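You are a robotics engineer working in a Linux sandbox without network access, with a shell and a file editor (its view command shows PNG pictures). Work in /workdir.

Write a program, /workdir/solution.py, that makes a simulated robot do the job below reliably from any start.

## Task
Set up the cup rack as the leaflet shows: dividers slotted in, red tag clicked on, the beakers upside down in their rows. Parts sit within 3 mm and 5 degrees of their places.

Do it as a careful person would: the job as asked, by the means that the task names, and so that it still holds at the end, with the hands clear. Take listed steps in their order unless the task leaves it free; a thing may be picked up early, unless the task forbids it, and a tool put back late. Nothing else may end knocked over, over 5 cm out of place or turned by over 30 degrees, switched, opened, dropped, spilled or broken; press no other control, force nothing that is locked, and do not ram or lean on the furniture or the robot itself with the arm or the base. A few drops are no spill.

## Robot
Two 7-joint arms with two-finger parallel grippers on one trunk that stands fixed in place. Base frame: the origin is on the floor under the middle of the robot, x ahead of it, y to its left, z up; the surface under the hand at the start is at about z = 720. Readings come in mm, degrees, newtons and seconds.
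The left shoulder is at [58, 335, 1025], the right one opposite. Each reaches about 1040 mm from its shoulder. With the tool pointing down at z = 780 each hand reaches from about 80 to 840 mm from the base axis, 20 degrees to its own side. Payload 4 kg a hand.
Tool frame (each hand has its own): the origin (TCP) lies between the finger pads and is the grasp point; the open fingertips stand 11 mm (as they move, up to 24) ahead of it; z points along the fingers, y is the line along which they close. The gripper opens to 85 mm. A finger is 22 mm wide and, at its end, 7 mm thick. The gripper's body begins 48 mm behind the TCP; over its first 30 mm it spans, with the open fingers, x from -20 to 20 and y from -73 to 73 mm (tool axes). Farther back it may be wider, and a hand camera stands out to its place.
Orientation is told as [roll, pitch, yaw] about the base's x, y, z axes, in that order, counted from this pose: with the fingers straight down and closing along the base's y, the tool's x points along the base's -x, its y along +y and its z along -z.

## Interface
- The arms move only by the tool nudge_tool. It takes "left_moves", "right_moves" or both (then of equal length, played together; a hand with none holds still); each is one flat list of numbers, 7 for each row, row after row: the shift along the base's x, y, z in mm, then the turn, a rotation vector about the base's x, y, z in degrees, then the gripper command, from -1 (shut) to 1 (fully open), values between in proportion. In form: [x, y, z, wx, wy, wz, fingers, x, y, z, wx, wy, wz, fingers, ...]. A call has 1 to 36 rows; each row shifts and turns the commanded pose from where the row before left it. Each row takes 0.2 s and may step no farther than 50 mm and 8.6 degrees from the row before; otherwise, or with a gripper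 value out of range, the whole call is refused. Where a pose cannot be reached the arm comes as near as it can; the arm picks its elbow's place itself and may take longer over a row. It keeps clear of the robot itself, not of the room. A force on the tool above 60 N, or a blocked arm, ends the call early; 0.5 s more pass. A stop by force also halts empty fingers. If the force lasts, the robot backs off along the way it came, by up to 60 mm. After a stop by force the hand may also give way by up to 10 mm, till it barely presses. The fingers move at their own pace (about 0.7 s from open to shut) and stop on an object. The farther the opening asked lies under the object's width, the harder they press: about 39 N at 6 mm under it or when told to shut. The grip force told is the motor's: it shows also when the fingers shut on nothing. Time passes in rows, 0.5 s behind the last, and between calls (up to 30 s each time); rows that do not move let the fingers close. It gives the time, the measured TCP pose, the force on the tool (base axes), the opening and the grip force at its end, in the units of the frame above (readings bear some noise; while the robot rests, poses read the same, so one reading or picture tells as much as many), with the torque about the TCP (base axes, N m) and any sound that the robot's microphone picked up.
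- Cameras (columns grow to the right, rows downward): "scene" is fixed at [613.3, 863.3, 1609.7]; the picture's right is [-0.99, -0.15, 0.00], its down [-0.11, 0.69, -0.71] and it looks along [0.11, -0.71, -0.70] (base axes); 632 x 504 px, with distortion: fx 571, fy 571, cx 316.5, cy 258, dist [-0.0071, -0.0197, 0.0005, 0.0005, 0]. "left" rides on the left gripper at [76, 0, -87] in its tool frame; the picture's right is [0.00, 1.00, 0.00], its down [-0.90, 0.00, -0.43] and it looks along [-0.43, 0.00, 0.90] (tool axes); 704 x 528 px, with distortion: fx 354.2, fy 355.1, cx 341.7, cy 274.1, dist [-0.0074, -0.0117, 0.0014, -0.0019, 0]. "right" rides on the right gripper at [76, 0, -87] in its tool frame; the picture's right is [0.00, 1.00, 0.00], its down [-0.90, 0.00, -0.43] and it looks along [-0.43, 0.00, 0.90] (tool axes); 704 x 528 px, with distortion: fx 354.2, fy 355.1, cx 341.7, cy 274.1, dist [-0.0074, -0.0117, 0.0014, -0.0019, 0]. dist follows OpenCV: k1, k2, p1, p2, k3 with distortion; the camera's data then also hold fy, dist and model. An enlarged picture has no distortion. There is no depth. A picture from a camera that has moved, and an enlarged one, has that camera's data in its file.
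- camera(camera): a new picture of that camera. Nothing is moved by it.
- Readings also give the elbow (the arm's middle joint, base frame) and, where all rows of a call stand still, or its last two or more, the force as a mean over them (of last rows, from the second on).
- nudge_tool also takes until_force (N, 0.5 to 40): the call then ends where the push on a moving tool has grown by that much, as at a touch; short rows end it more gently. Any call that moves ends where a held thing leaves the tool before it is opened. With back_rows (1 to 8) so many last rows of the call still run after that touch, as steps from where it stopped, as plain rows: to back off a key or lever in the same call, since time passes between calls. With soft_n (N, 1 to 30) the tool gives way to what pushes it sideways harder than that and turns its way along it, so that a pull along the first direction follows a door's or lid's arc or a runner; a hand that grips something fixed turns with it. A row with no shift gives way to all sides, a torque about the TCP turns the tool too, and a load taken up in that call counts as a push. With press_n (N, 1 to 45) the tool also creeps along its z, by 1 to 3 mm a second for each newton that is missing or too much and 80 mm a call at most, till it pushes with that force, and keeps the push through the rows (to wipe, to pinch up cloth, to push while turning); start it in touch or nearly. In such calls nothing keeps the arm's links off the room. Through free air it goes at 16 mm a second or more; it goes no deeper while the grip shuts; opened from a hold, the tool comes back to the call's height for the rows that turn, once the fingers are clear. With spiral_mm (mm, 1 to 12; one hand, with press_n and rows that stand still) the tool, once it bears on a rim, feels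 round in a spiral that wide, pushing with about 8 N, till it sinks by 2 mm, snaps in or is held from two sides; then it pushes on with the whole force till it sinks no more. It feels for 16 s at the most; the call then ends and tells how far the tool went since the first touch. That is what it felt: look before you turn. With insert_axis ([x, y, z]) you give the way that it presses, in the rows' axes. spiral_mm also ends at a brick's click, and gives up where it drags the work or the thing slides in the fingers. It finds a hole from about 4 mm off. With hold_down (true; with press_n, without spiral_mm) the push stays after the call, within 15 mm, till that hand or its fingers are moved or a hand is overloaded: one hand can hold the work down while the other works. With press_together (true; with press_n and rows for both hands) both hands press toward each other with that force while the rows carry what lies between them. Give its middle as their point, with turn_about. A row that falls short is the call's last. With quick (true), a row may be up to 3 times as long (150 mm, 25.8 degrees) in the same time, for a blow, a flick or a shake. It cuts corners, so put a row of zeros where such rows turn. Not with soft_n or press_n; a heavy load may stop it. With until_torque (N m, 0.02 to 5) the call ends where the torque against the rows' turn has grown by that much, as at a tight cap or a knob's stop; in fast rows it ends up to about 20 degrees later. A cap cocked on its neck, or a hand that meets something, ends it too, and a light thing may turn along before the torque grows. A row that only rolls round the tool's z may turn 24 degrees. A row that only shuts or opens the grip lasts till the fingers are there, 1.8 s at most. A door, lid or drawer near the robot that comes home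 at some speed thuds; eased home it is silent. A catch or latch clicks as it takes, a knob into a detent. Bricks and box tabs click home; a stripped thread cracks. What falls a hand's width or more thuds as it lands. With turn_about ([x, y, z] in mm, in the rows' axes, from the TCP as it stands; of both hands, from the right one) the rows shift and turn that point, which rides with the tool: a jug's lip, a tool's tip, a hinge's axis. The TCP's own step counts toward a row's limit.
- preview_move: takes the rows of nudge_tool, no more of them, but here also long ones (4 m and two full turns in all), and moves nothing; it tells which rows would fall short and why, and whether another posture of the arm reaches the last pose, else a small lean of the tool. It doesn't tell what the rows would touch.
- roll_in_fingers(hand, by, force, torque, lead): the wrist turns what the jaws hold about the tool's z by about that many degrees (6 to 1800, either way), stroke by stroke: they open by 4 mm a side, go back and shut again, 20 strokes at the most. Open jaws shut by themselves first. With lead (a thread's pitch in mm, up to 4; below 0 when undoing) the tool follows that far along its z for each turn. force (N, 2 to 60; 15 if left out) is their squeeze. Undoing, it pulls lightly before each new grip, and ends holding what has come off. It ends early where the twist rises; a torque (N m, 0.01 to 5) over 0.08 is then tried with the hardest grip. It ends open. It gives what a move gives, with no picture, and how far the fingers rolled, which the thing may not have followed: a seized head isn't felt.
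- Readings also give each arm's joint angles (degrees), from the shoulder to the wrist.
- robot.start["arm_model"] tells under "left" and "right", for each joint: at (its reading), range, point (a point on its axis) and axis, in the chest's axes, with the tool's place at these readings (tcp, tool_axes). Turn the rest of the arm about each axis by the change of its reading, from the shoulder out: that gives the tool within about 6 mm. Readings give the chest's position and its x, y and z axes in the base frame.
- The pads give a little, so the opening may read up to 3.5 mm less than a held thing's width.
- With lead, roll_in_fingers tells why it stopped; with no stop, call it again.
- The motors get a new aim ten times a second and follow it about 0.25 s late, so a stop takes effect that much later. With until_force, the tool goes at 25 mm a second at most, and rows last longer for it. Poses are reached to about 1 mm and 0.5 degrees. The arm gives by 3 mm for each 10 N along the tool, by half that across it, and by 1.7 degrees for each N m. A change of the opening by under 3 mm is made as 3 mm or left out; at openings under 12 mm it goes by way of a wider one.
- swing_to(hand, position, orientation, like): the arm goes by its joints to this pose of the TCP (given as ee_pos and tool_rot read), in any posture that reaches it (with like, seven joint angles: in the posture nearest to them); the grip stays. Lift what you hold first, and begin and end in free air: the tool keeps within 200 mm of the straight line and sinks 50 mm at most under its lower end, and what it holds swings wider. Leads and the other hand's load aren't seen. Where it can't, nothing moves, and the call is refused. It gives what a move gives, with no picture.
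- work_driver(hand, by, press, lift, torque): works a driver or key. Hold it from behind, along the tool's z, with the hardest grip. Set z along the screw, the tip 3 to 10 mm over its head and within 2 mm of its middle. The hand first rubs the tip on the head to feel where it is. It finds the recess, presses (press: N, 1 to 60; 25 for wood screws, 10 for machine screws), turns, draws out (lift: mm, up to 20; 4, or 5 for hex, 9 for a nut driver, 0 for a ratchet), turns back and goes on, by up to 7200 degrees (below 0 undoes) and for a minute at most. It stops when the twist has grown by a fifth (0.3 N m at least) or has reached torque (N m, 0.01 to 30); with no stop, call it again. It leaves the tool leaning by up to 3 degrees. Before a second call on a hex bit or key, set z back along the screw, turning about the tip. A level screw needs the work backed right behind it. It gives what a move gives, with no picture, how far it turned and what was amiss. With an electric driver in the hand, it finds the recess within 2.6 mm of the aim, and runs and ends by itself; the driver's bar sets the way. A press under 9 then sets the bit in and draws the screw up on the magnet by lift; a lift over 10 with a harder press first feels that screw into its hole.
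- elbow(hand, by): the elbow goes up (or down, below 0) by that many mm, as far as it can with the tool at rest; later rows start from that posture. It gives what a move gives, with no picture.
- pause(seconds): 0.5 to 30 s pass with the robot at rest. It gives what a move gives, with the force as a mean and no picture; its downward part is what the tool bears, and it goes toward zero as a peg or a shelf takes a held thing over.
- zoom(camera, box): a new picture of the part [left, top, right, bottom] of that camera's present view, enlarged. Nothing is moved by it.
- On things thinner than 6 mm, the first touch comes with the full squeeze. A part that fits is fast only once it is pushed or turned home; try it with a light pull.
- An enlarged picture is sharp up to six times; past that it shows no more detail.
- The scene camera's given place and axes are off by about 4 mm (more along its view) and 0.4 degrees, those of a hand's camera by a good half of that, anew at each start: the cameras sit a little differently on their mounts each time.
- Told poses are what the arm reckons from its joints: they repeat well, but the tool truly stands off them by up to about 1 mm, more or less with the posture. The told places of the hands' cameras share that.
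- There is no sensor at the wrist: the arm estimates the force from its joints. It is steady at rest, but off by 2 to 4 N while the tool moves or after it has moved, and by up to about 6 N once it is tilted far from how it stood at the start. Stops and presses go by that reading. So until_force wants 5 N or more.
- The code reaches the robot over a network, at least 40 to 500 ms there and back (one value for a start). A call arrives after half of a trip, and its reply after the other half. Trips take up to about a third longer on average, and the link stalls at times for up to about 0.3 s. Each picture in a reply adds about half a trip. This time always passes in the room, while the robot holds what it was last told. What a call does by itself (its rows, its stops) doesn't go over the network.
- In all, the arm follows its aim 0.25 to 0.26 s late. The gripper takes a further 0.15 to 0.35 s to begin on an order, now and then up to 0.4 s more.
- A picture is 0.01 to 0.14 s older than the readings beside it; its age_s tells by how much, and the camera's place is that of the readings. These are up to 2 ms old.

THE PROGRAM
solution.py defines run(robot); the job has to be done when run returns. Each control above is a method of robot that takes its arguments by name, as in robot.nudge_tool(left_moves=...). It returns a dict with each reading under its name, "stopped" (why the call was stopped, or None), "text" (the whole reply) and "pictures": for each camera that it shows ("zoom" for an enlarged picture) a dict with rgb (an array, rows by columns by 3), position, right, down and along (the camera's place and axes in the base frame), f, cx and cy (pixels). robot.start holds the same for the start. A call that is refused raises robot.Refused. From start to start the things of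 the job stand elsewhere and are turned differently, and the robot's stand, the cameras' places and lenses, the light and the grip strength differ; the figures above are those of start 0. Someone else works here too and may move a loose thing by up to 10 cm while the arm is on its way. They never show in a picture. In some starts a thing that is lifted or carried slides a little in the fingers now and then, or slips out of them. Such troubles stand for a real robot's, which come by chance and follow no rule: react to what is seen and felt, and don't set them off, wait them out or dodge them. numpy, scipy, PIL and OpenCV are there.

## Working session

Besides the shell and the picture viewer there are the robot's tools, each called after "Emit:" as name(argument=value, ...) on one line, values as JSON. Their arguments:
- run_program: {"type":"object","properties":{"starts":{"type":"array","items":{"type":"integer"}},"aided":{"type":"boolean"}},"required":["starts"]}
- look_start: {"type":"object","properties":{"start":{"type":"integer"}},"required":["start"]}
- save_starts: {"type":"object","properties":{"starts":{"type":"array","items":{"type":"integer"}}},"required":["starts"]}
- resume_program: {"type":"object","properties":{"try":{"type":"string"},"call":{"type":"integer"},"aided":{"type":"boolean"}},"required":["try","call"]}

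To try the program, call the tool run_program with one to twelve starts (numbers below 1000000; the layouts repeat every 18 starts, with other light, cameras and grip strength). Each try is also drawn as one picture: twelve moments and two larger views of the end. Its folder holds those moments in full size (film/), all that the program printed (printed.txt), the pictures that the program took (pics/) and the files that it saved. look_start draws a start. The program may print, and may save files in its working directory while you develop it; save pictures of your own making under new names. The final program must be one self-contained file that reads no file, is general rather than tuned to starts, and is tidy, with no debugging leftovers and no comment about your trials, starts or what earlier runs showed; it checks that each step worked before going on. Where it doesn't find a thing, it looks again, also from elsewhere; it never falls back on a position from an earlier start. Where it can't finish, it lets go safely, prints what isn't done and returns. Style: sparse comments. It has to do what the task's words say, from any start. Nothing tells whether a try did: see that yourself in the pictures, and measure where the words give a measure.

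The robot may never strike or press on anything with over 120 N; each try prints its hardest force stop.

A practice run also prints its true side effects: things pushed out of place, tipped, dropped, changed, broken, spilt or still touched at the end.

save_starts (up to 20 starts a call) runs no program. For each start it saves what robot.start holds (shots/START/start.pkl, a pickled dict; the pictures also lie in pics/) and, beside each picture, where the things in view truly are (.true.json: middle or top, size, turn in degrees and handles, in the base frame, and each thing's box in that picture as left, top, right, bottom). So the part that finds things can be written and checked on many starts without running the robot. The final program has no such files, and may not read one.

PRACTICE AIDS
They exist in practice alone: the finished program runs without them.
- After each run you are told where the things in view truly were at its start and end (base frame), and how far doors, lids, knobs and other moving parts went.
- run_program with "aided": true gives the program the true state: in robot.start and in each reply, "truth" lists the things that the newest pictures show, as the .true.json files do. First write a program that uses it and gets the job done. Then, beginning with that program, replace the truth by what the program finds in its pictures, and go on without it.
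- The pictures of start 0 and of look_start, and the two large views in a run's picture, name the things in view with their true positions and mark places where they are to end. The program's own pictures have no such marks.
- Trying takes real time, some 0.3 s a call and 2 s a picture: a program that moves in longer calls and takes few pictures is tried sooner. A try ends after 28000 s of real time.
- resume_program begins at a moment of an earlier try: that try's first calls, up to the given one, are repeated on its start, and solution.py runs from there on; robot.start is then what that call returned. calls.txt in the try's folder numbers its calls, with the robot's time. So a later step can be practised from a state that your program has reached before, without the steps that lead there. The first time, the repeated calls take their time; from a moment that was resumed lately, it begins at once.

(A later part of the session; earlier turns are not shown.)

```bash
cd /workdir; cat dev/src/d_find.py
```

```text
# ---------------------------------------------------------------- finding things

def rectangle(middle, half, z, sign=1):
    (x, y), (a, b) = middle, half
    return ([((x - a, y + k * b, z), (x + a, y + k * b, z), sign * k * Y) for k in (-1, 1)] +
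            [((x + k * a, y - b, z), (x + k * a, y + b, z), sign * k * X) for k in (-1, 1)])


def mesh_lines():
    for i, j, k in itertools.product(range(-11, 12), range(-8, 9), (-1, 1)):
        x, y = MESH * [i, j]
        if (i + j) % 2:
            yield (x + 1.5 * k, y, RACK_FLOOR), (x + 1.5 * k, y + MESH[1], RACK_FLOOR), k * X
        else:
            yield (x, y + 1.5 * k, RACK_FLOOR), (x + MESH[0], y + 1.5 * k, RACK_FLOOR), k * Y


RIM_EDGES = edge_lines(rectangle((0, 0), RACK_HALF, RACK_RIM) +
                       rectangle((0, 0), RACK_HALF - RACK_WALL, RACK_RIM, -1), 4, "log", 1.0)
MESH_EDGES = edge_lines(mesh_lines(), 12, "log", 2.0, 0.3)
TRAY_EDGES = edge_lines(rectangle((0, 0), TRAY_HALF, TRAY_RIM - 1, -1), 6, "log", 3.0)
LEDGE_EDGES = edge_lines(rectangle(LEDGE, (18, 8.5), LEDGE_TOP) + rectangle(TONGUE, (9.5, 2), TONGUE_TOP), 2, "log", 1.0)
# Expected errors along and about the base's axes of a thing that stands on a known level.
STANDING = (4, 4, 0.3, 0, 0, 2)


def camera_error(view, tool, width):
    """How far the hand's camera sits from its told place, in the tool's axes, by the grey sides of the pads."""
    sides, ends = [], []
    for k in (-1, 1):
        inner, outer = k * (width / 2 + 1.4), k * (width / 2 + 6.7)
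        sides += [((11, inner, -22), (11, inner, 4), -k * Y), ((11, outer, -22), (11, outer, -2), k * Y)]
        ends += [((x, inner + 0.6 * k, -26.3), (x, outer - 2 * k, -26.3), -X) for x in (7, 11)]
    edges = [(view, edge_lines(lines, spacing, "log", 1.5)) for lines, spacing in ((sides, 1), (ends, 0.3))]
    fits = [fit(lambda _: edges, tool @ frame(shift), (4, 4, 4, 0, 0, 0), (2.5, 1.5, 1, 0.5))
            for shift in grid((-4, 0, 4), (-3, 0, 3), range(-6, 7, 3))]
    seen, share = max(fits, key=lambda f: f[1])
    log("  pads", share, -local(tool, seen[:3, 3]))  #DBG
    return -local(tool, seen[:3, 3]) if share > 0.65 else None


def contrast(view, edges, poses):
    """How well the edges stand out at each of the poses."""
    width = max(1.0, 1.5 / view.scale(poses[0][:3, 3]))
    inner, outer = (np.array([view.project(apply(p, edges.points + k * width * edges.out)) for p in poses]) for k in (-1, 1))
    fall = view.read(edges.layer, inner) - view.read(edges.layer, outer)
    return np.tanh(fall / (8 * edges.contrast)).mean(1)


def fit_rack(view, pose, screens=(), freedom=(5, 5, 3, 0.3, 0.3, 2), reaches=(4, 2.5, 1.5, 1)):
    def sight(at):
        solids = rack_solids(at)[:-1] + list(screens)
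        return [(view, e.only(view.shows(apply(at, e.points + 0.6 * Z), solids, 0))) for e in (RIM_EDGES, MESH_EDGES, LEDGE_EDGES)]
    return fit(sight, pose, freedom, reaches)


def find_rack(view):
    """The rack by the mesh of its floor, then by its rim; None where it is not in the view."""
    below = view.on_level([view.middle], TABLE + RACK_FLOOR)[0]
    image, _ = view.flat("log", frame(below), (300, 300), 1.5)
    spectrum = abs(np.fft.fft2((image - image.mean()) * np.outer(*map(np.hanning, image.shape)), (1024, 1024)))
    yaws = np.arange(0, 90, 0.25)

    def strength(angles):
        ring = np.array([np.cos(np.radians(angles)), np.sin(np.radians(angles))]) * 1024 * 1.5 / MESH.mean()
        return np.max([ndimage.map_coordinates(spectrum, ring * k % 1024, order=1) for k in np.arange(0.97, 1.03, 0.004)], 0)

    yaw = yaws[np.argmax(strength(yaws) * strength(yaws + 90))]
    image, points = view.flat("log", frame(below, yaw * Z), (360, 360), 1.5)
    wave = np.exp(2j * np.pi * np.arange(len(image)) * 1.5 / MESH.mean())
    image = image - ndimage.gaussian_filter(image, 4)
    mesh = np.minimum(*[abs(ndimage.gaussian_filter(image * w, 5)) for w in (wave[:, None], wave[None])])
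    tries = []
    for quarter, size in enumerate((RACK_HALF, RACK_HALF[::-1])):
        cover = ndimage.uniform_filter(np.sqrt(mesh), ((size - RACK_WALL) * 2 / 1.5).astype(int), mode="constant")
        middle = points[np.unravel_index(cover.argmax(), cover.shape)] - RACK_FLOOR * Z
        guess = frame(middle, (yaw + 90 * quarter) * Z)
        if guess[:2, 1] @ middle[:2] < 0:
            guess = guess @ frame(turn=180 * Z)
        poses = [guess @ frame(d) for d in grid(np.arange(-30, 31, 2), np.arange(-30, 31, 2), [0])]
        rim = RIM_EDGES.only(view.shows(apply(guess, RIM_EDGES.points)))
        if len(rim.points) > 200:
            tries.append(fit_rack(view, poses[np.argmax(contrast(view, rim, poses))]))
    pose, share = max(tries, key=lambda t: t[1], default=(None, 0))
    return pose if share > 0.6 else None


def fit_tray(view, pose, screens):
    def sight(at):
        return [(view, TRAY_EDGES.only(view.shows(apply(at, TRAY_EDGES.points), screens)))]
    return fit(sight, pose, STANDING, (8, 5, 3, 2))


def outline(view, kind, pose):
    """The edges that bound a part in this view."""
    points = corners(kind)
    hull = points[ConvexHull(view.project(apply(pose, points))).vertices]
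    eye, lines = local(pose, view.eye), []
    for a, b in zip(hull, np.roll(hull, -1, 0)):
        out = unit(np.cross(b - a, a - eye))
        if np.linalg.norm(b - a) > 2.5:
            lines.append((a + 0.6 * unit(b - a), b - 0.6 * unit(b - a), out * np.sign(out @ a)))
    if kind in DIVIDERS:
        return edge_lines(lines, 0.7, OUTLINE[kind], 3.0)
    return edge_lines(lines, 1.0 if kind == "tag" else 2.5, OUTLINE[kind], 1.2 if kind == "white" else 2.5)


def ring_edges(colour):
    out = ring(48)
    return Edges(np.r_[out * RING[0], out * RING[1]] + 37 * Z, np.tile(np.cross(Z, out), (2, 1)), np.r_[-out, out], f"{colour} ring", 1.2)


def sight_of(views, part, screens):
    """The part's edges in each view: its outline, or the ring if it is a beaker; both for a stray beaker."""
    def sight(pose):
        for view in views:
            foot = part.kind in ROWS and unit(local(pose, view.eye) - 37 * Z)[2] > 0.25
            for edges in ([ring_edges(part.kind)] if foot else []) + ([outline(view, part.kind, pose)] if part.stray or not foot else []):
                yield view, edges.only(view.shows(apply(pose, edges.points), screens))
    return lambda pose: list(sight(pose))


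def fit_part(views, part, freedom, reaches, screens=(), level=False, slack=0.0):
    return fit(sight_of(views, part, screens), part.pose, freedom, reaches, level, slack)


def fit_lean(views, beaker, axis):
    """A beaker's pose if it may have swung about the axis, with its foot staying in place."""
    sight, foot = sight_of(views, replace(beaker, stray=True), ()), apply(beaker.pose, 37 * Z)
    fits = [fit(sight, pivoted(beaker.pose, foot, angle * axis), (3, 3, 3, 4, 4, 0), (6, 4, 2, 1.5)) for angle in range(-32, 33, 8)]
    log("  lean", [f"{apart(f[0], beaker.pose)[1]:.0f}:{f[1]:.2f}" for f in fits])  #DBG
    return max(fits, key=lambda f: f[1] - 0.004 * apart(f[0], beaker.pose)[1])


def coloured(view, part, screens=()):
    """Whether the view has the part's colour wherever it would show the part's upper half."""
    points = apply(part.pose, 0.8 * surface(part.kind, 200)[0])
    points = points[view.shows(points, screens) & (points[:, 2] > part.place[2])]
    return not len(points) or view.read(COLOUR[part.kind], view.project(points)).mean() > (0.55 if part.kind == "white" else 0.72)


def find_dividers(view, z):
    """Dividers that stand on edge, by their bright top at the level z."""
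    below = frame(view.on_level([view.middle], z)[0])
    light, points = view.flat("b", below, (330, 330), 1.0)
    blue = cv2.morphologyEx(view.flat("blue", below, (330, 330), 1.0)[0], cv2.MORPH_TOPHAT, np.ones((41, 41))) > 22
    ridge = cv2.morphologyEx(light, cv2.MORPH_TOPHAT, cv2.getStructuringElement(cv2.MORPH_ELLIPSE, (9, 9)))
    spots = points[blue & (ridge > 0.12 * light) & (ridge > 10)][:, :2]
    angle = np.radians(np.arange(0, 180, 0.5))
    normals, found = np.c_[np.cos(angle), np.sin(angle)], []
    for _ in range(10):
        if len(spots) < 150:
            break
        across = (spots - below[:2, 3]) @ normals.T
        votes = np.array([np.convolve(np.bincount((a + 500).astype(int), minlength=1000), [1, 1, 1], "same") for a in across.T])
        k, offset = np.unravel_index(votes.argmax(), votes.shape)
        near = abs(across[:, k] + 499.5 - offset)
        line, spots = spots[near < 2.5], spots[near > 5]
        way = np.linalg.svd(line - line.mean(0), full_matrices=False)[2][0]
        along = np.sort((line - line.mean(0)) @ way)
        run = max(np.split(along, np.flatnonzero(np.diff(along) > 15) + 1), key=len)
        for kind in DIVIDERS:
            part = Part(kind, frame((*line.mean(0) + way * (run[0] + run[-1]) / 2, z - 21), heading(way) * Z))
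            beyond = apply(part.pose, grid((-part.half[0] - 12, part.half[0] + 12), [0], [21]))
            if abs(np.ptp(run) - 2 * part.half[0] + 3) < 12 and view.shows(beyond).all():
                found.append(part)
    fits = [fit_part([view], p, STANDING, (4, 3), [q.solid() for q in found if q is not p], level=True) for p in found]
    log("  divider shares", [round(f[1], 2) for f in fits])  #DBG
    return [Part(p.kind, pose) for p, (pose, share) in zip(found, fits) if share > 0.6]


def beaker_colour(view, top):
    u, v = np.clip(view.project(top + 12 * ring(24)), 0, view.size - 1).astype(int).T
    r, g, b = np.median(view.rgb[v, u], axis=0)
    if g > 1.12 * r and g > 1.1 * b:
        return "green"
    if r > 1.25 * g and g > b:
        return "brown"
    return "white" if min(r, g, b) > max(70, 0.68 * max(r, g, b)) else None


def find_beakers(view, z):
    """Beakers that stand upside down, by the bare ring of their foot at the level z."""
    below, found = frame(view.on_level([view.middle], z)[0]), []
    for colour in ROWS:
        image, points = view.flat(f"{colour} ring", below, (260, 260), 1.0)

        def around(radius, angle):
            shift = np.float32([[1, 0, radius * np.cos(angle)], [0, 1, radius * np.sin(angle)]])
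            return cv2.warpAffine(image, shift, image.shape[::-1])

        steps = [around(17.1, a) - np.maximum(around(13.5, a), around(20.6, a)) for a in np.radians(np.arange(0, 360, 22.5))]
        score = np.sort(steps, axis=0)[4]
        for top in points[(score == ndimage.maximum_filter(score, 25)) & (score > 2.5)]:
            if beaker_colour(view, top) == colour:
                part = Part(colour, frame(top - 37 * Z))
                part.pose, share = fit_part([view], part, (3, 3, 3, 0, 0, 0), (2, 1.5, 1))
                if share > 0.6:
                    found.append(part)
    return found


class Evidence:
    """What a view says for (1) and against (-1) a part that isn't known yet, on a coarse grid of pixels."""
    STEP = 3

    def __init__(self, view, kind, world):
        axes = [np.arange(0, n, self.STEP) for n in view.size]
        self.view, self.kind, self.pixels = view, kind, grid(*axes).reshape(*map(len, axes), 2)
        rays = view.rays(self.pixels.reshape(-1, 2))
        known = [p.solid() for p in world.loose + world.seated() if COLOUR[p.kind] == COLOUR[kind]]
        self.points = view.on_level(self.pixels.reshape(-1, 2), TABLE + (35 if kind in ROWS else 15)).reshape(*map(len, axes), 3)
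        self.pitch = self.STEP / view.scale(self.points)
        self.depth = depths(view.eye, rays, world.solids() + view.screens).reshape(self.pitch.shape)
        self.soft = self.say = 2 * view.read(COLOUR[kind], self.pixels) - 1

        def behind(solids, margin=0.0):
            return np.isfinite(depths(view.eye, rays, solids, margin)).reshape(self.pitch.shape)

        if kind == "white":
            self.weigh_greys([behind([floor]) for floor in world.floors()])
            known += view.screens + rack_solids(world.rack)[:4] + [p.solid() for p in world.loose + world.seated() if p.kind in ROWS]
        explained = behind(known, 2.5)
        self.say[explained] = np.minimum(self.say[explained], 0)

    def weigh_greys(self, floors):
        """Grey counts where it is lighter than what lies behind, wider than the rack's bars and not as wide as a wall."""
        light, grey = self.view.read("light", self.pixels), self.say > -0.1
        table = grey & ~np.any(floors, axis=0)
        bright = grey & (light > 1.2 * np.median(light[table]) if table.any() else False)
        self.say[grey] = (bright & ~self.wider(bright, 80))[grey]
        for floor in filter(np.any, floors):
            self.say[floor & self.wider(grey & (light > 1.4 * np.percentile(light[floor], 30)), 9)] = 1

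    def wider(self, mask, width):
        """The parts of the mask that are wider than that."""
        core = ndimage.distance_transform_edt(mask) * self.pitch > width / 2
        return mask & core.any() & (ndimage.distance_transform_edt(~core) * self.pitch < 0.6 * width)

    def blur(self, by, place):
        self.soft = ndimage.gaussian_filter(self.say, by * self.view.scale(place) / self.STEP)

    def votes(self, points):
        cells = np.moveaxis(self.view.project(points) / self.STEP, -1, 0)
        depth = ndimage.map_coordinates(self.depth, cells, order=0)
        return ndimage.map_coordinates(self.soft, cells, order=1) * ((points - self.view.eye) @ self.view.axes[:, 2] < depth + 4)

    def places(self):
        """Patches of the part's colour, those first that are most like it in size."""
        labels, _ = ndimage.label(self.say > 0.5, np.ones((3, 3)))
        size, found = 4 * HALF[self.kind][0] * HALF[self.kind][2], []
        for label in np.flatnonzero(np.bincount(labels.ravel()) > 3)[1:]:
            share = np.sum(self.pitch[labels == label] ** 2) / size
            if 0.1 < share < 3:
                found.append((abs(np.log(share)), self.points[labels == label].mean(0)))
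        return [place for _, place in sorted(found, key=lambda f: f[0])]


class Silhouettes:
    """Views of a place, and the pose in which a part best covers the patches of its colour in them."""

    def __init__(self, world, kind, place):
        span = 1.3 * np.linalg.norm(HALF[kind]) + 40
        self.world, self.kind, self.place, self.step = world, kind, place, 1 + span / 90
        self.evidence, self.leads = [], []
        self.low = np.array([*place[:2] - span, TABLE - 20])
        axes = [np.arange(a, b, self.step) for a, b in zip(self.low, [*place[:2] + span, TABLE + (160 if kind in ROWS else 75 + span / 3)])]
        self.points = grid(*axes)
        near = [s for s in world.solids() if s.distance(place) < 1.5 * span]
        self.gaps = clearance(self.points, near).reshape(*map(len, axes))
        self.votes = np.minimum(self.gaps.ravel() + 1.5, 0) - (self.gaps.ravel() > 2 * max(HALF[kind]) + 10)

    @property
    def views(self):
        return [e.view for e in self.evidence]

    def add(self, view):
        self.evidence.append(Evidence(view, self.kind, self.world))
        self.votes += self.evidence[-1].votes(self.points)

    def score(self, kind, turns, places, count):
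        points, normals = (p @ np.swapaxes(turns, -1, -2) for p in surface(kind, count))
        points, cover = points + places[..., None, :], 0.0
        for e in self.evidence:
            facing = np.maximum((unit(e.view.eye - points) * normals).sum(-1), 0)
            cover += 4 * e.votes(points) * facing * (e.view.scale(points) / e.view.scale(self.place)) ** 2
        gaps = ndimage.map_coordinates(self.gaps, np.moveaxis((points - self.low) / self.step, -1, 0), order=1, cval=-11)
        sunk = np.maximum(-1.5 - gaps, 0) * ((kind not in ROWS) | (surface(kind, count)[1][:, 2] > -0.9))
        afloat = np.maximum(abs(gaps).min(-1) - 8, 0)
        return (cover / len(self.evidence) - 0.4 * sunk).mean(-1) - 0.05 * afloat

    def best(self, kind):
        """A part of this kind at the best pose that a random search finds, and its score."""
        rng, part = np.random.default_rng(0), Part(kind, np.eye(4), True)
        order = np.argsort(-self.votes - 0.3 * rng.random(len(self.votes)))
        a, b = rng.choice(self.points[order[:max(50, (self.votes > self.votes.max() - 0.6).sum())]], (2, 3000))
        length = unit(a - b + rng.normal(size=a.shape))
        across = unit(np.cross(length, rng.normal(size=a.shape)))
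        turns, places = np.stack([length, across, np.cross(length, across)], -1), (a + b) / 2
        for k, lead in enumerate(self.leads):
            turns[k], places[k] = lead[:3, :3], lead[:3, 3]
        strides = part.freedom(1) * np.r_[(part.half / part.half.min()) ** 0.3, 1, 1, 1]
        for spread, count, detail in ((10, 120, 80), (6, 60, 120), (4, 30, 200), (2.5, 16, 300), (1.5, 8, 500), (0.8, 4, 800)):
            for e in self.evidence:
                e.blur(0.3 * spread, self.place)
            kept = np.argsort(-self.score(kind, turns, places, detail))[:count]
            turns, places = turns[kept], places[kept]
            for _ in range(10):
                noise = rng.normal(0, spread * strides, (count, 12, 6)) * (rng.random((count, 12, 6)) < 0.5)
                noise[:, 0] = 0
                tried = turns[:, None] @ Rotation.from_rotvec(noise[..., 3:].reshape(-1, 3), degrees=True).as_matrix().reshape(count, 12, 3, 3)
                moved = places[:, None] + noise[..., :3] @ np.swapaxes(turns, -1, -2)
                scores = self.score(kind, tried, moved, detail)
                turns, places = (x[np.arange(count), scores.argmax(1)] for x in (tried, moved))
        k = scores.max(1).argmax()
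        part.pose[:3, :3], part.pose[:3, 3] = turns[k], places[k]
        self.leads += [part.pose @ frame(shift * PITCH / 2 * X) for shift in (-1, 0, 1)]
        return part, scores.max()


def notch_sign(view, kind, pose, screens):
    """How clearly the notches show where this pose of a divider has them; below 0 where they are lacking."""
    marks = [0.0]
    for notch in NOTCHES[kind]:
        points = apply(pose, notch + grid(np.arange(-12, 12.1, 0.5), [0], (-4, -2, 0, 2, 4)))
        if view.shows(points, screens).mean() > 0.9:
            profile = view.read("blue", view.project(points)).reshape(-1, 5).mean(1)
            beside = np.median(np.r_[profile[:10], profile[-10:]])
            marks.append(np.clip(1 - profile[12:-12].min() / max(beside, 10), 0, 1) - 0.2)
    return 4 * sum(marks) * abs(unit(local(pose, view.eye))[1])


def mouth_sign(view, pose, screens):
    """How clearly the seam on the tag's face and the dark of its mouth show where this pose has them."""
    eye = local(pose, view.eye)
    face = apply(pose, grid(np.arange(-11, 11.1, 0.25), [6 * np.sign(eye[1])], np.arange(-1, 7.05, 0.1)))
    profile = view.read("light", view.project(face)).reshape(-1, 81).mean(0)
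    seam = abs(ndimage.gaussian_filter1d(profile, 1.5) - ndimage.gaussian_filter1d(profile, 6))[28:53].max()
    slot, lips = (apply(pose, grid(np.arange(-8, 9), np.sign(eye[1]) * np.array(ys), [-15.1])) for ys in ([0.5, 1.5], [3.6, 4.2]))
    visible = unit(eye + 15 * Z)[2] < -0.2 and view.shows(slot, screens, 0).mean() > 0.7
    slot, lips = (np.median(view.read("r", view.project(p))) for p in (slot, lips))
    return np.log(seam + 0.1) * (abs(unit(eye)[1]) > 0.35) + 6 * max(0.0, 0.8 - slot / lips) * visible


def upside_down(views, part, screens):
    """Whether the views clearly show a divider's notches at its other edge."""
    as_is, flipped = (sum(notch_sign(view, part.kind, pose, screens) for view in views) for pose in (part.pose, part.pose @ FLIP))
    log(f"  notches {as_is:.1f} {flipped:.1f}")  #DBG
    return flipped > max(as_is, 0) + 1.5


def judge(views, part, screens):
    """The part fitted to the views, how well they bear its outline out, and how much speaks for its way round."""
    def fit_from(pose):
        return fit_part(views, replace(part, pose=pose), part.freedom(4), (8, 5, 4, 3), screens, slack=1.5)

    part, shares, sign = replace(part, pose=fit_from_afar(fit_from, part.pose, part.freedom(10), 0.88)[0]), [], 0.0
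    for view in views:
        pose, share = fit_part([view], part, (2, 2, 2, *part.freedom(0.5)[3:]), (3, 2), screens)
        shares.append(share)
        if part.kind in ROWS:
            sign += (share - 0.5) * sum(len(edges.points) for _, edges in sight_of([view], part, screens)(pose)) / 20
        else:
            sign += mouth_sign(view, pose, screens) if part.kind == "tag" else notch_sign(view, part.kind, pose, screens)
    return part, np.mean(np.sort(shares)[-2:]), sign


def ways_round(views, part, screens):
    """The verdicts on a part in each way round that has about its outline, the likeliest first."""
    turns = [frame(turn=90 * k * Y) for k in range(4)] if part.kind == "tag" else [np.eye(4), FLIP]
    return sorted((judge(views, replace(part, pose=part.pose @ turn), screens) for turn in turns), key=lambda verdict: -verdict[2])
```

```bash
cd /workdir; cat dev/src/e_plan.py dev/src/f_body.py
```

```text
# ---------------------------------------------------------------- planning

HIGH = TABLE + 100
REACH = 728.0
ELBOW_ROOM = 45.0


def circles(middles, radii):
    return (np.asarray(middles)[:, None, :2] + np.reshape(radii, (-1, 1, 1)) * ring(12)[:, :2]).reshape(-1, 2)


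class World:
    """What is known of the things on the table, and the room that the arms may use."""

    def __init__(self, arms):
        self.rack, self.trays, self.clips = None, {}, []
        self.loose, self.seats, self.tried = [], list(seats()), []
        self.room = ConvexHull(np.vstack([circles(a.now[0], BEAD_RADII - 15) for a in arms]))
        self.admit([a.shoulder for a in arms])

    def admit(self, places):
        """Walls aren't seen, so the arms keep to where they stood and to the things' surroundings."""
        self.room = ConvexHull(np.vstack([self.room.points[self.room.vertices], circles(places, 125)]))

    def outside(self, points):
        return (points[..., :2] @ self.room.equations[:, :2].T + self.room.equations[:, 2]).max(-1)

    def seated(self):
        return [Part(s.kind, self.rack @ s.pose) for s in self.seats if s.filled]

    def parts(self, without=None):
        return [p.solid() for p in self.loose + self.seated() if p is not without]

    def solids(self, without=None):
        solids = [block(np.eye(4), (-2000, 2000), (-2000, 2000), (0, TABLE))] + self.clips + self.parts(without)
        solids += [s for tray in self.trays.values() for s in tray_solids(tray)]
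        return solids + ([] if self.rack is None else rack_solids(self.rack))

    def floors(self):
        return [tray_solids(tray)[-1] for tray in self.trays.values()] + rack_solids(self.rack)[-1:]

    def afield(self, place):
        """How far the place is from the rack and the trays."""
        return clearance(np.r_[place[:2], TABLE + 3], self.floors())

    def settled(self, part):
        """A part as it was seen, put level and onto the ground where it nearly lies so."""
        if part.kind == "tag" and part.pose[2, 1] < 0:
            part = replace(part, pose=part.pose @ frame(turn=180 * Z))
        axis = abs(part.pose[2, :3]).argmax()
        up = part.pose[:3, axis] * np.sign(part.pose[2, axis])
        ground = part.place[2] - depths(part.place, -Z[None], self.solids())[0]
        level = placed_at(frame(turn=np.degrees(np.cross(up, Z))) @ part.pose, part.place)
        drop = part.place[2] - part.half[axis] - ground
        if abs(part.outskirts(level) - part.outskirts()).max() < 2.7 and -9 < drop < 4:
            regular = axis == 1 if part.kind == "tag" else level[2, 2] > 0.9
            return Part(part.kind, raised(level, -drop), not regular)
        return replace(part, pose=raised(part.pose, max(0.0, ground - part.outskirts()[:, 2].min()) * (ground < TABLE + 10)))


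@functools.cache
def hand_skin(opening):
    return np.vstack([s.skin(4 if s.half[0] < 16 else 6) for s in hand_solids(np.eye(4), opening)])


def hand_gap(pose, opening, solids):
    points = apply(pose, hand_skin(round(opening)))
    points = points[points[:, 2] < HIGH + 20]
    near = [s for s in solids if len(points) and s.distance(points[::17]).min() < 25]
    return clearance(points, near).min() if near else 20.0


def lifted(pose, hanging=0.0):
    """The pose, raised till the hand and what hangs from it can pass over everything."""
    box = grid((-40, 102), (-75, 75), (-180, -82))
    lowest = apply(pose, np.vstack([box, grid((-12, 12), (-56, 56), [25])]))[:, 2].min()
    return raised(pose, max(0.0, HIGH + hanging - lowest))


@dataclass(eq=False)
class Way:
    """Poses for an arm to pass; planning adds how it gets to the first and the space that it sweeps."""
    arm: Arm
    poses: list
    cost: float = 0.0
    about: object = None
    lead: list = None
    posture: np.ndarray = None
    beads: np.ndarray = None


def in_reach(arm, poses):
    poses = np.asarray(poses)
    span = np.linalg.norm(poses[:, :3, 3] - WRIST * poses[:, :3, 2] - arm.shoulder, axis=1)
    return span.max() < REACH and span.min() > 280


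def clear_of(arm, pose, hanging):
    """The lifted pose, drawn in where the arm would be stretched."""
    pose = lifted(pose, hanging)
    wrist = apply(pose, -WRIST * Z) - arm.shoulder
    spare = np.sqrt(max((REACH - 6) ** 2 - wrist[2] ** 2, 0)) - np.linalg.norm(wrist[:2])
    return frame(min(spare, 0) * unit(wrist * [1, 1, 0])) @ pose


def relaxed(arm, place):
    """An easy pose near the place, with the wrist unwound."""
    away = (np.asarray(place) - arm.shoulder) * [1, 1, 0]
    spot = arm.shoulder + unit(away) * np.clip(np.linalg.norm(away), 420, 640)
    return tool_pose((*spot[:2], np.clip(place[2], HIGH + 80, 1000)), heading(away), 15)


def rests(arm, other):
    """Poses with the hand drawn back, the more to its own side the better."""
    poses = [tool_pose(arm.shoulder * [1, 1, 0] + apply(frame(turn=angle * Z), (radius, 0, z)), angle, 10)
             for angle in range(-70, 71, 10) for radius, z in ((370, 920), (450, 980), (350, 1150))]
    return [Way(arm, [pose], 4 - np.linalg.norm(pose[:2, 3] - other.shoulder[:2]) / 300) for pose in poses]


def track_costs(world, arm, tracks, obstacle):
    """What each run of joint angles costs (infinite where it isn't safe), and its beads."""
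    beads = arm.beads(tracks.reshape(-1, 7)).reshape(*tracks.shape[:2], -1, 3)
    steps = abs(np.diff(tracks, axis=1)).max(-1)
    slack, bend = arm.slack(tracks).min(1), tracks[:, 1:, 3].min(1)
    gaps = clearance(beads, TRUNK) - BEAD_RADII
    beyond = world.outside(beads) + BEAD_RADII
    links, hand = beyond[..., :8].max(2) + ELBOW_ROOM, beyond[..., 8:].max(2)
    stray = np.maximum(*[d.max(1) - np.maximum(d[:, 0], 10) for d in (links, hand)])
    low = beads[..., 2] - BEAD_RADII < HIGH - 15
    low[..., 8:14] = False
    if low.any():
        gaps[low] = np.minimum(gaps[low], clearance(beads[low], world.solids()) - np.broadcast_to(BEAD_RADII, low.shape)[low])
    gap = gaps[:, 1:].min((1, 2))
    near = bead_gaps(beads.reshape(-1, *beads.shape[2:]), obstacle).reshape(len(tracks), -1).min(1)
    elbow, wrist = (beads[:, -1, i] - arm.shoulder for i in (3, 7))
    swivel = abs((elbow * unit(np.cross(wrist, Z))).sum(1))
    cost = (0.01 * steps.sum(1) + 0.1 * np.maximum(25 - slack, 0) + 0.05 * np.maximum(25 - gap, 0) + 0.004 * swivel +
            0.05 * np.maximum(steps.max(1) - 20, 0) + 0.4 * np.maximum(stray, 0) + 0.06 * np.maximum(35 - bend, 0))
    safe = (slack > min(4, arm.slack(arm.joints) - 1)) & (gap > np.minimum(0, gaps[:, 0].min(1) - 2))
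    inside = (stray < 40) & (hand.max(1) < np.maximum(hand[:, 0] + 3, 48))
    return np.where(safe & inside & (steps.max(1) < 45), cost, np.inf), near, beads


def plan(world, ways, arms, firm=False, spare=None, swings=True):
    """The cheapest way that its arm can follow, or None.

    The other arm bars the way if `firm`; otherwise it can be moved aside. The way has to end clear of `spare`.
    """
    ways = sorted((w for w in ways if in_reach(w.arm, w.poses)), key=lambda w: w.cost)
    best = Way(None, [], np.inf)
    for swing, arm in itertools.product((False, True)[:1 + swings], arms):
        own = [w for w in ways if w.arm is arm]
        other = arms[arm is arms[0]]
        for batch in (own[i:i + 30] for i in range(0, min(len(own), 30 if swing else 150), 30)):
            if batch[0].cost + 6 * swing + 1 > best.cost:
                break
            tried, tracks, reached = (swung if swing else led)(arm, batch)
            if not tried:
                continue
            costs, near, beads = track_costs(world, arm, tracks, other.now)
            costs += [w.cost + 6 * swing for w in tried] + np.where(near > min(25, bead_gaps(arm.now, other.now).min() - 2), 0, np.inf if firm else 1.5)
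            if spare is not None:
                costs[bead_gaps(beads[:, -1], spare).min(1) < 40] = np.inf
            k = np.argmin(np.where(reached, costs, np.inf))
            if reached[k] and costs[k] < best.cost:
                best = replace(tried[k], cost=costs[k], beads=beads[k])
    return best if best.arm else None


def led(arm, ways):
    """Each way with straight runs to its start: direct, and through a relaxed pose."""
    up, tried = clear_of(arm, arm.aim, arm.hanging), []
    for way in ways:
        over = clear_of(arm, way.poses[0], arm.hanging)
        via = relaxed(arm, (up[:3, 3] + over[:3, 3]) / 2)
        tried += [replace(way, lead=[up, up, over]), replace(way, lead=[up, via, over])]
    return tried, *arm.trace(np.tile(arm.joints, (len(tried), 1)), np.array([[arm.aim, *w.lead, *w.poses] for w in tried]))


def ease(world, arm, other, paths):
    """What it costs the arm to get to each of the paths and along it."""
    _, tracks, reached = led(arm, [Way(arm, path) for path in paths])
    return np.where(reached, track_costs(world, arm, tracks, other.now)[0], np.inf).reshape(-1, 2).min(1)


def swung(arm, ways):
    """Each way with a swing into each of the postures at its start."""
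    up, *overs = (clear_of(arm, pose, arm.hanging + 50) for pose in [arm.aim] + [w.poses[0] for w in ways])
    postures, valid = arm.postures(np.array(overs))
    valid &= arm.slack(postures) > 10
    tried = [replace(ways[i], lead=[up, overs[i]], posture=postures[i, j]) for i, j in zip(*np.nonzero(valid))]
    if not tried:
        return [], None, None
    tracks, reached = arm.trace(postures[valid], np.array([[w.lead[1], *w.poses] for w in tried]))
    swings = np.linspace(arm.solve(arm.joints[None], up[None], 6)[0], tracks[:, 0], 12, axis=1)
    tips = arm.chain(swings.reshape(-1, 7))[0][:, 2, 3].reshape(len(tried), -1)
    return tried, np.concatenate([swings, tracks], 1), reached & (tips.min(1) > HIGH + 25 + arm.hanging)


def eye_pose(target, towards, slant, distance, above=0.0):
    """The tool's pose from which its camera sees the target, `above` degrees over the picture's middle."""
    pose = tool_pose(np.zeros(3), towards, slant + CAMERA_LEAN - above)
    sight = tool_pose(np.zeros(3), towards, slant)[:3, 2]
    return placed_at(pose, target - distance * sight - apply(pose, CAMERA))


def aimed(eye, target, towards):
    """The tool's pose with its camera at the eye, heading `towards` and tilted to have the target in good view."""
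    x, y, z = local(frame(eye, towards * Z), target)
    roll = np.degrees(np.arctan2(y, np.hypot(x, z)))
    tilt = np.degrees(np.arctan2(x, -z)) + CAMERA_LEAN
    tilt += np.clip(25 - tilt, -18, 8)
    pose = tool_pose(np.zeros(3), towards, tilt) @ frame(turn=(roll - np.clip(roll, -25, 25)) * X)
    return placed_at(pose, eye - apply(pose, CAMERA))


# ---------------------------------------------------------------- moving and looking

FREE, LADEN, SLOW = (45, 8), (25, 6), (5, 2)
JOINT_STEP = 8.0


class Trouble(Exception):
    """A step did not work; the weight tells how much of the patience for a seat that uses up."""
    weight = 1


class Absence(Trouble):
    """A part was not found."""
    weight = 5


class Collision(Trouble):
    """An arm met something hard."""
    weight = 5


class Refusal(Trouble):
    """The robot turned a call down."""


def heard(reply):
    return " ".join(line for line in reply["text"].splitlines() if line.startswith("heard"))


class Body:
    """The robot's arms and cameras."""

    def __init__(self, robot):
        self.robot = robot
        self.arms = [Arm(side, robot.start) for side in SIDES]
        self.world = World(self.arms)

    def other(self, arm):
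        return self.arms[arm is self.arms[0]]

    def call(self, name, **arguments):
        try:
            reply = getattr(self.robot, name)(**arguments)
        except self.robot.Refused as refusal:
            raise Refusal(f"{name} was refused: {refusal}") from None
        for arm in self.arms:
            arm.read(reply)
        self.clock = reply.get("clock", 0); self.calls = getattr(self, 'calls', 0) + 1  #DBG
        return reply

    def move(self, arm, poses, pace=FREE, opening=None, **options):
        """Straight runs through the poses; gives the last reply."""
        arm.opening = arm.opening if opening is None else opening
        grip, rows = float(np.clip(2 * arm.opening / FULL_OPENING - 1, -1, 1)), []
        track = arm.joints[None, None]
        for before, pose in zip([arm.aim, *poses], poses):
            shift, turn = step_between(before, pose)
            count = max(np.linalg.norm(shift) / pace[0], np.linalg.norm(turn) / pace[1])
            # A joint that can't keep up would make the elbow swing out.
            track, _ = arm.trace(track[:, -1], np.array([[before, pose]]))
            steps = abs(np.diff(track[0], axis=0))
            count = int(np.ceil(np.clip(steps.max() * len(steps) / JOINT_STEP, count, 4 * count) - 1e-3))
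            rows += [[*map(float, np.r_[shift, turn] / count), grip]] * count if count else []
        rows = rows or [[0.0] * 6 + [grip]]
        for i in range(0, len(rows), 36):
            reply = self.call("nudge_tool", **{f"{arm.side}_moves": sum(rows[i:i + 36], [])}, **options)
            if reply["stopped"]:
                break
        shift, turn = apart(poses[-1], arm.pose)  #DBG
        log(f"  #{self.calls} {self.clock:.1f} move {arm.side} {len(rows)} rows to", poses[-1][:3, 3], "off", arm.pose[:3, 3] - poses[-1][:3, 3], f"{turn:.2f}", "w", arm.width, "F", arm.force, "q", arm.joints.round(), options or "", reply["stopped"] or "", sounds(reply))  #DBG
        cut_short = reply["stopped"] or "out of reach" in reply["text"] or "press_n" in options
        arm.aim = arm.pose if cut_short else poses[-1]
        return reply

    def reach(self, arm, poses, pace=FREE, opening=None, **options):
        """A move that has to arrive."""
        reply = self.move(arm, poses, pace, opening, **options)
        shift, turn = apart(arm.aim, arm.pose)
        if (shift > 3.5 or turn > 1.5) and np.linalg.norm(arm.force) < 8:
            # A press leaves the commanded pose beyond the measured one.
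            arm.aim = arm.pose
            reply = self.move(arm, poses[-1:], SLOW, **options)
        if any(word in str(reply["stopped"]) for word in ("limit", "blocked")):
            raise Collision(f"the {arm.side} arm met something ({reply['stopped']})")
        shift, turn = apart(poses[-1], arm.pose)
        if reply["stopped"] or shift > 6 or turn > 3:
            raise Trouble(f"the {arm.side} hand did not arrive ({reply['stopped'] or 'out of reach'})")

    def settle(self, arm, pose):
        """Takes out what the hand is off to the side of the pose."""
        miss = (pose[:3, 3] - arm.pose[:3, 3]) * [1, 1, 0]
        if 0.6 < np.linalg.norm(miss) < 3.5:
            self.move(arm, [frame(0.75 * miss) @ arm.aim], SLOW)

    def approach(self, ways, opening=None):
        """Brings an arm to the start of the best way, after the other has made room; None if no way is open."""
        way = plan(self.world, ways, self.arms)
        if way and bead_gaps(self.other(way.arm).now, way.beads).min() < 25:
            other = self.other(way.arm)
            if not self.rest(other, way.beads):
                for arm in (other, way.arm, other):
                    self.rest(arm)
                way = plan(self.world, ways, self.arms, firm=True)
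        try:
            return way and self.enter(way, opening)
        except Refusal:
            way = plan(self.world, ways, self.arms, firm=True, swings=False)
            return way and self.enter(way, opening)

    def enter(self, way, opening=None):
        arm = way.arm
        pace = LADEN if arm.hanging else FREE
        if way.posture is None:
            self.reach(arm, [*way.lead, way.poses[0]], pace, opening)
            return way
        up, over = way.lead
        self.reach(arm, [up], pace, opening)
        turn = Rotation.from_matrix(over[:3, :3] @ TOOL_DOWN).as_euler("xyz", degrees=True)
        reply = self.call("swing_to", hand=arm.side, position=over[:3, 3].tolist(), orientation=turn.tolist(), like=way.posture.tolist())
        log("  swung", arm.side, way.posture.round(), arm.joints.round(), [l for l in reply["text"].splitlines() if not l.startswith(("left_", "right_", "chest"))])  #DBG
        arm.aim = arm.pose
        if apart(over, arm.pose)[0] > 10:
            raise Trouble(f"the {arm.side} arm did not swing through")
        self.reach(arm, [way.poses[0]], pace)
        return way

    def rest(self, arm, spare=None):
        """Draws the hand back, clear of the space `spare`; None if it can't."""
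        way = plan(self.world, rests(arm, self.other(arm)), self.arms, firm=True, spare=spare)
        return way and self.enter(way)

    def view(self, arm, points=None):
        """A picture from the arm's camera, enlarged to the points if there are any."""
        shift = arm.pose[:3, :3] @ arm.camera_error
        screens = jaw_solids(arm.pose, arm.width) + self.other(arm).solids()
        if points is None:
            return keep(self, View(self.call("camera", camera=arm.side)["pictures"][arm.side], shift, screens))  #DBG
            return View(self.call("camera", camera=arm.side)["pictures"][arm.side], shift, screens)
        pixels = arm.lens.project(local(arm.pose, np.asarray(points) - shift))
        size = np.clip((np.ptp(pixels, axis=0) / arm.lens.size).max(), 1 / 6, 1) * arm.lens.size
        corner = np.clip((pixels.min(0) + pixels.max(0) - size) / 2, 0, arm.lens.size - size)
        box = [int(v) for v in np.r_[corner, corner + size]]
        return keep(self, View(self.call("zoom", camera=arm.side, box=box)["pictures"]["zoom"], shift, screens))  #DBG
        return View(self.call("zoom", camera=arm.side, box=box)["pictures"]["zoom"], shift, screens)

    def calibrate(self, arm, picture):
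        view = View(picture)
        error = camera_error(view, arm.pose, arm.width)
        if error is not None:
            arm.camera_errors.append(error)
            arm.camera_error = np.median(arm.camera_errors, axis=0)
        log("  camera error", arm.side, error, arm.camera_error)  #DBG
        view.shift(inverse(arm.pose))
        arm.lens = view

    def look_down(self, place, distance=370.0):
        """A view of the place from above, by the hand that gets there best; None if neither does."""
        ways = [Way(arm, [eye_pose(place, heading(place - arm.shoulder) + turn, slant, distance, 11)],
                    slant / 4 + abs(turn) / 60 + np.linalg.norm(place - arm.shoulder) / 40)
                for arm in self.arms for turn in (-30, 0, 30) for slant in (0, 10, 20, 30) if not arm.hanging]
        way = self.approach(ways, FULL_OPENING)
        return way and self.view(way.arm)
```

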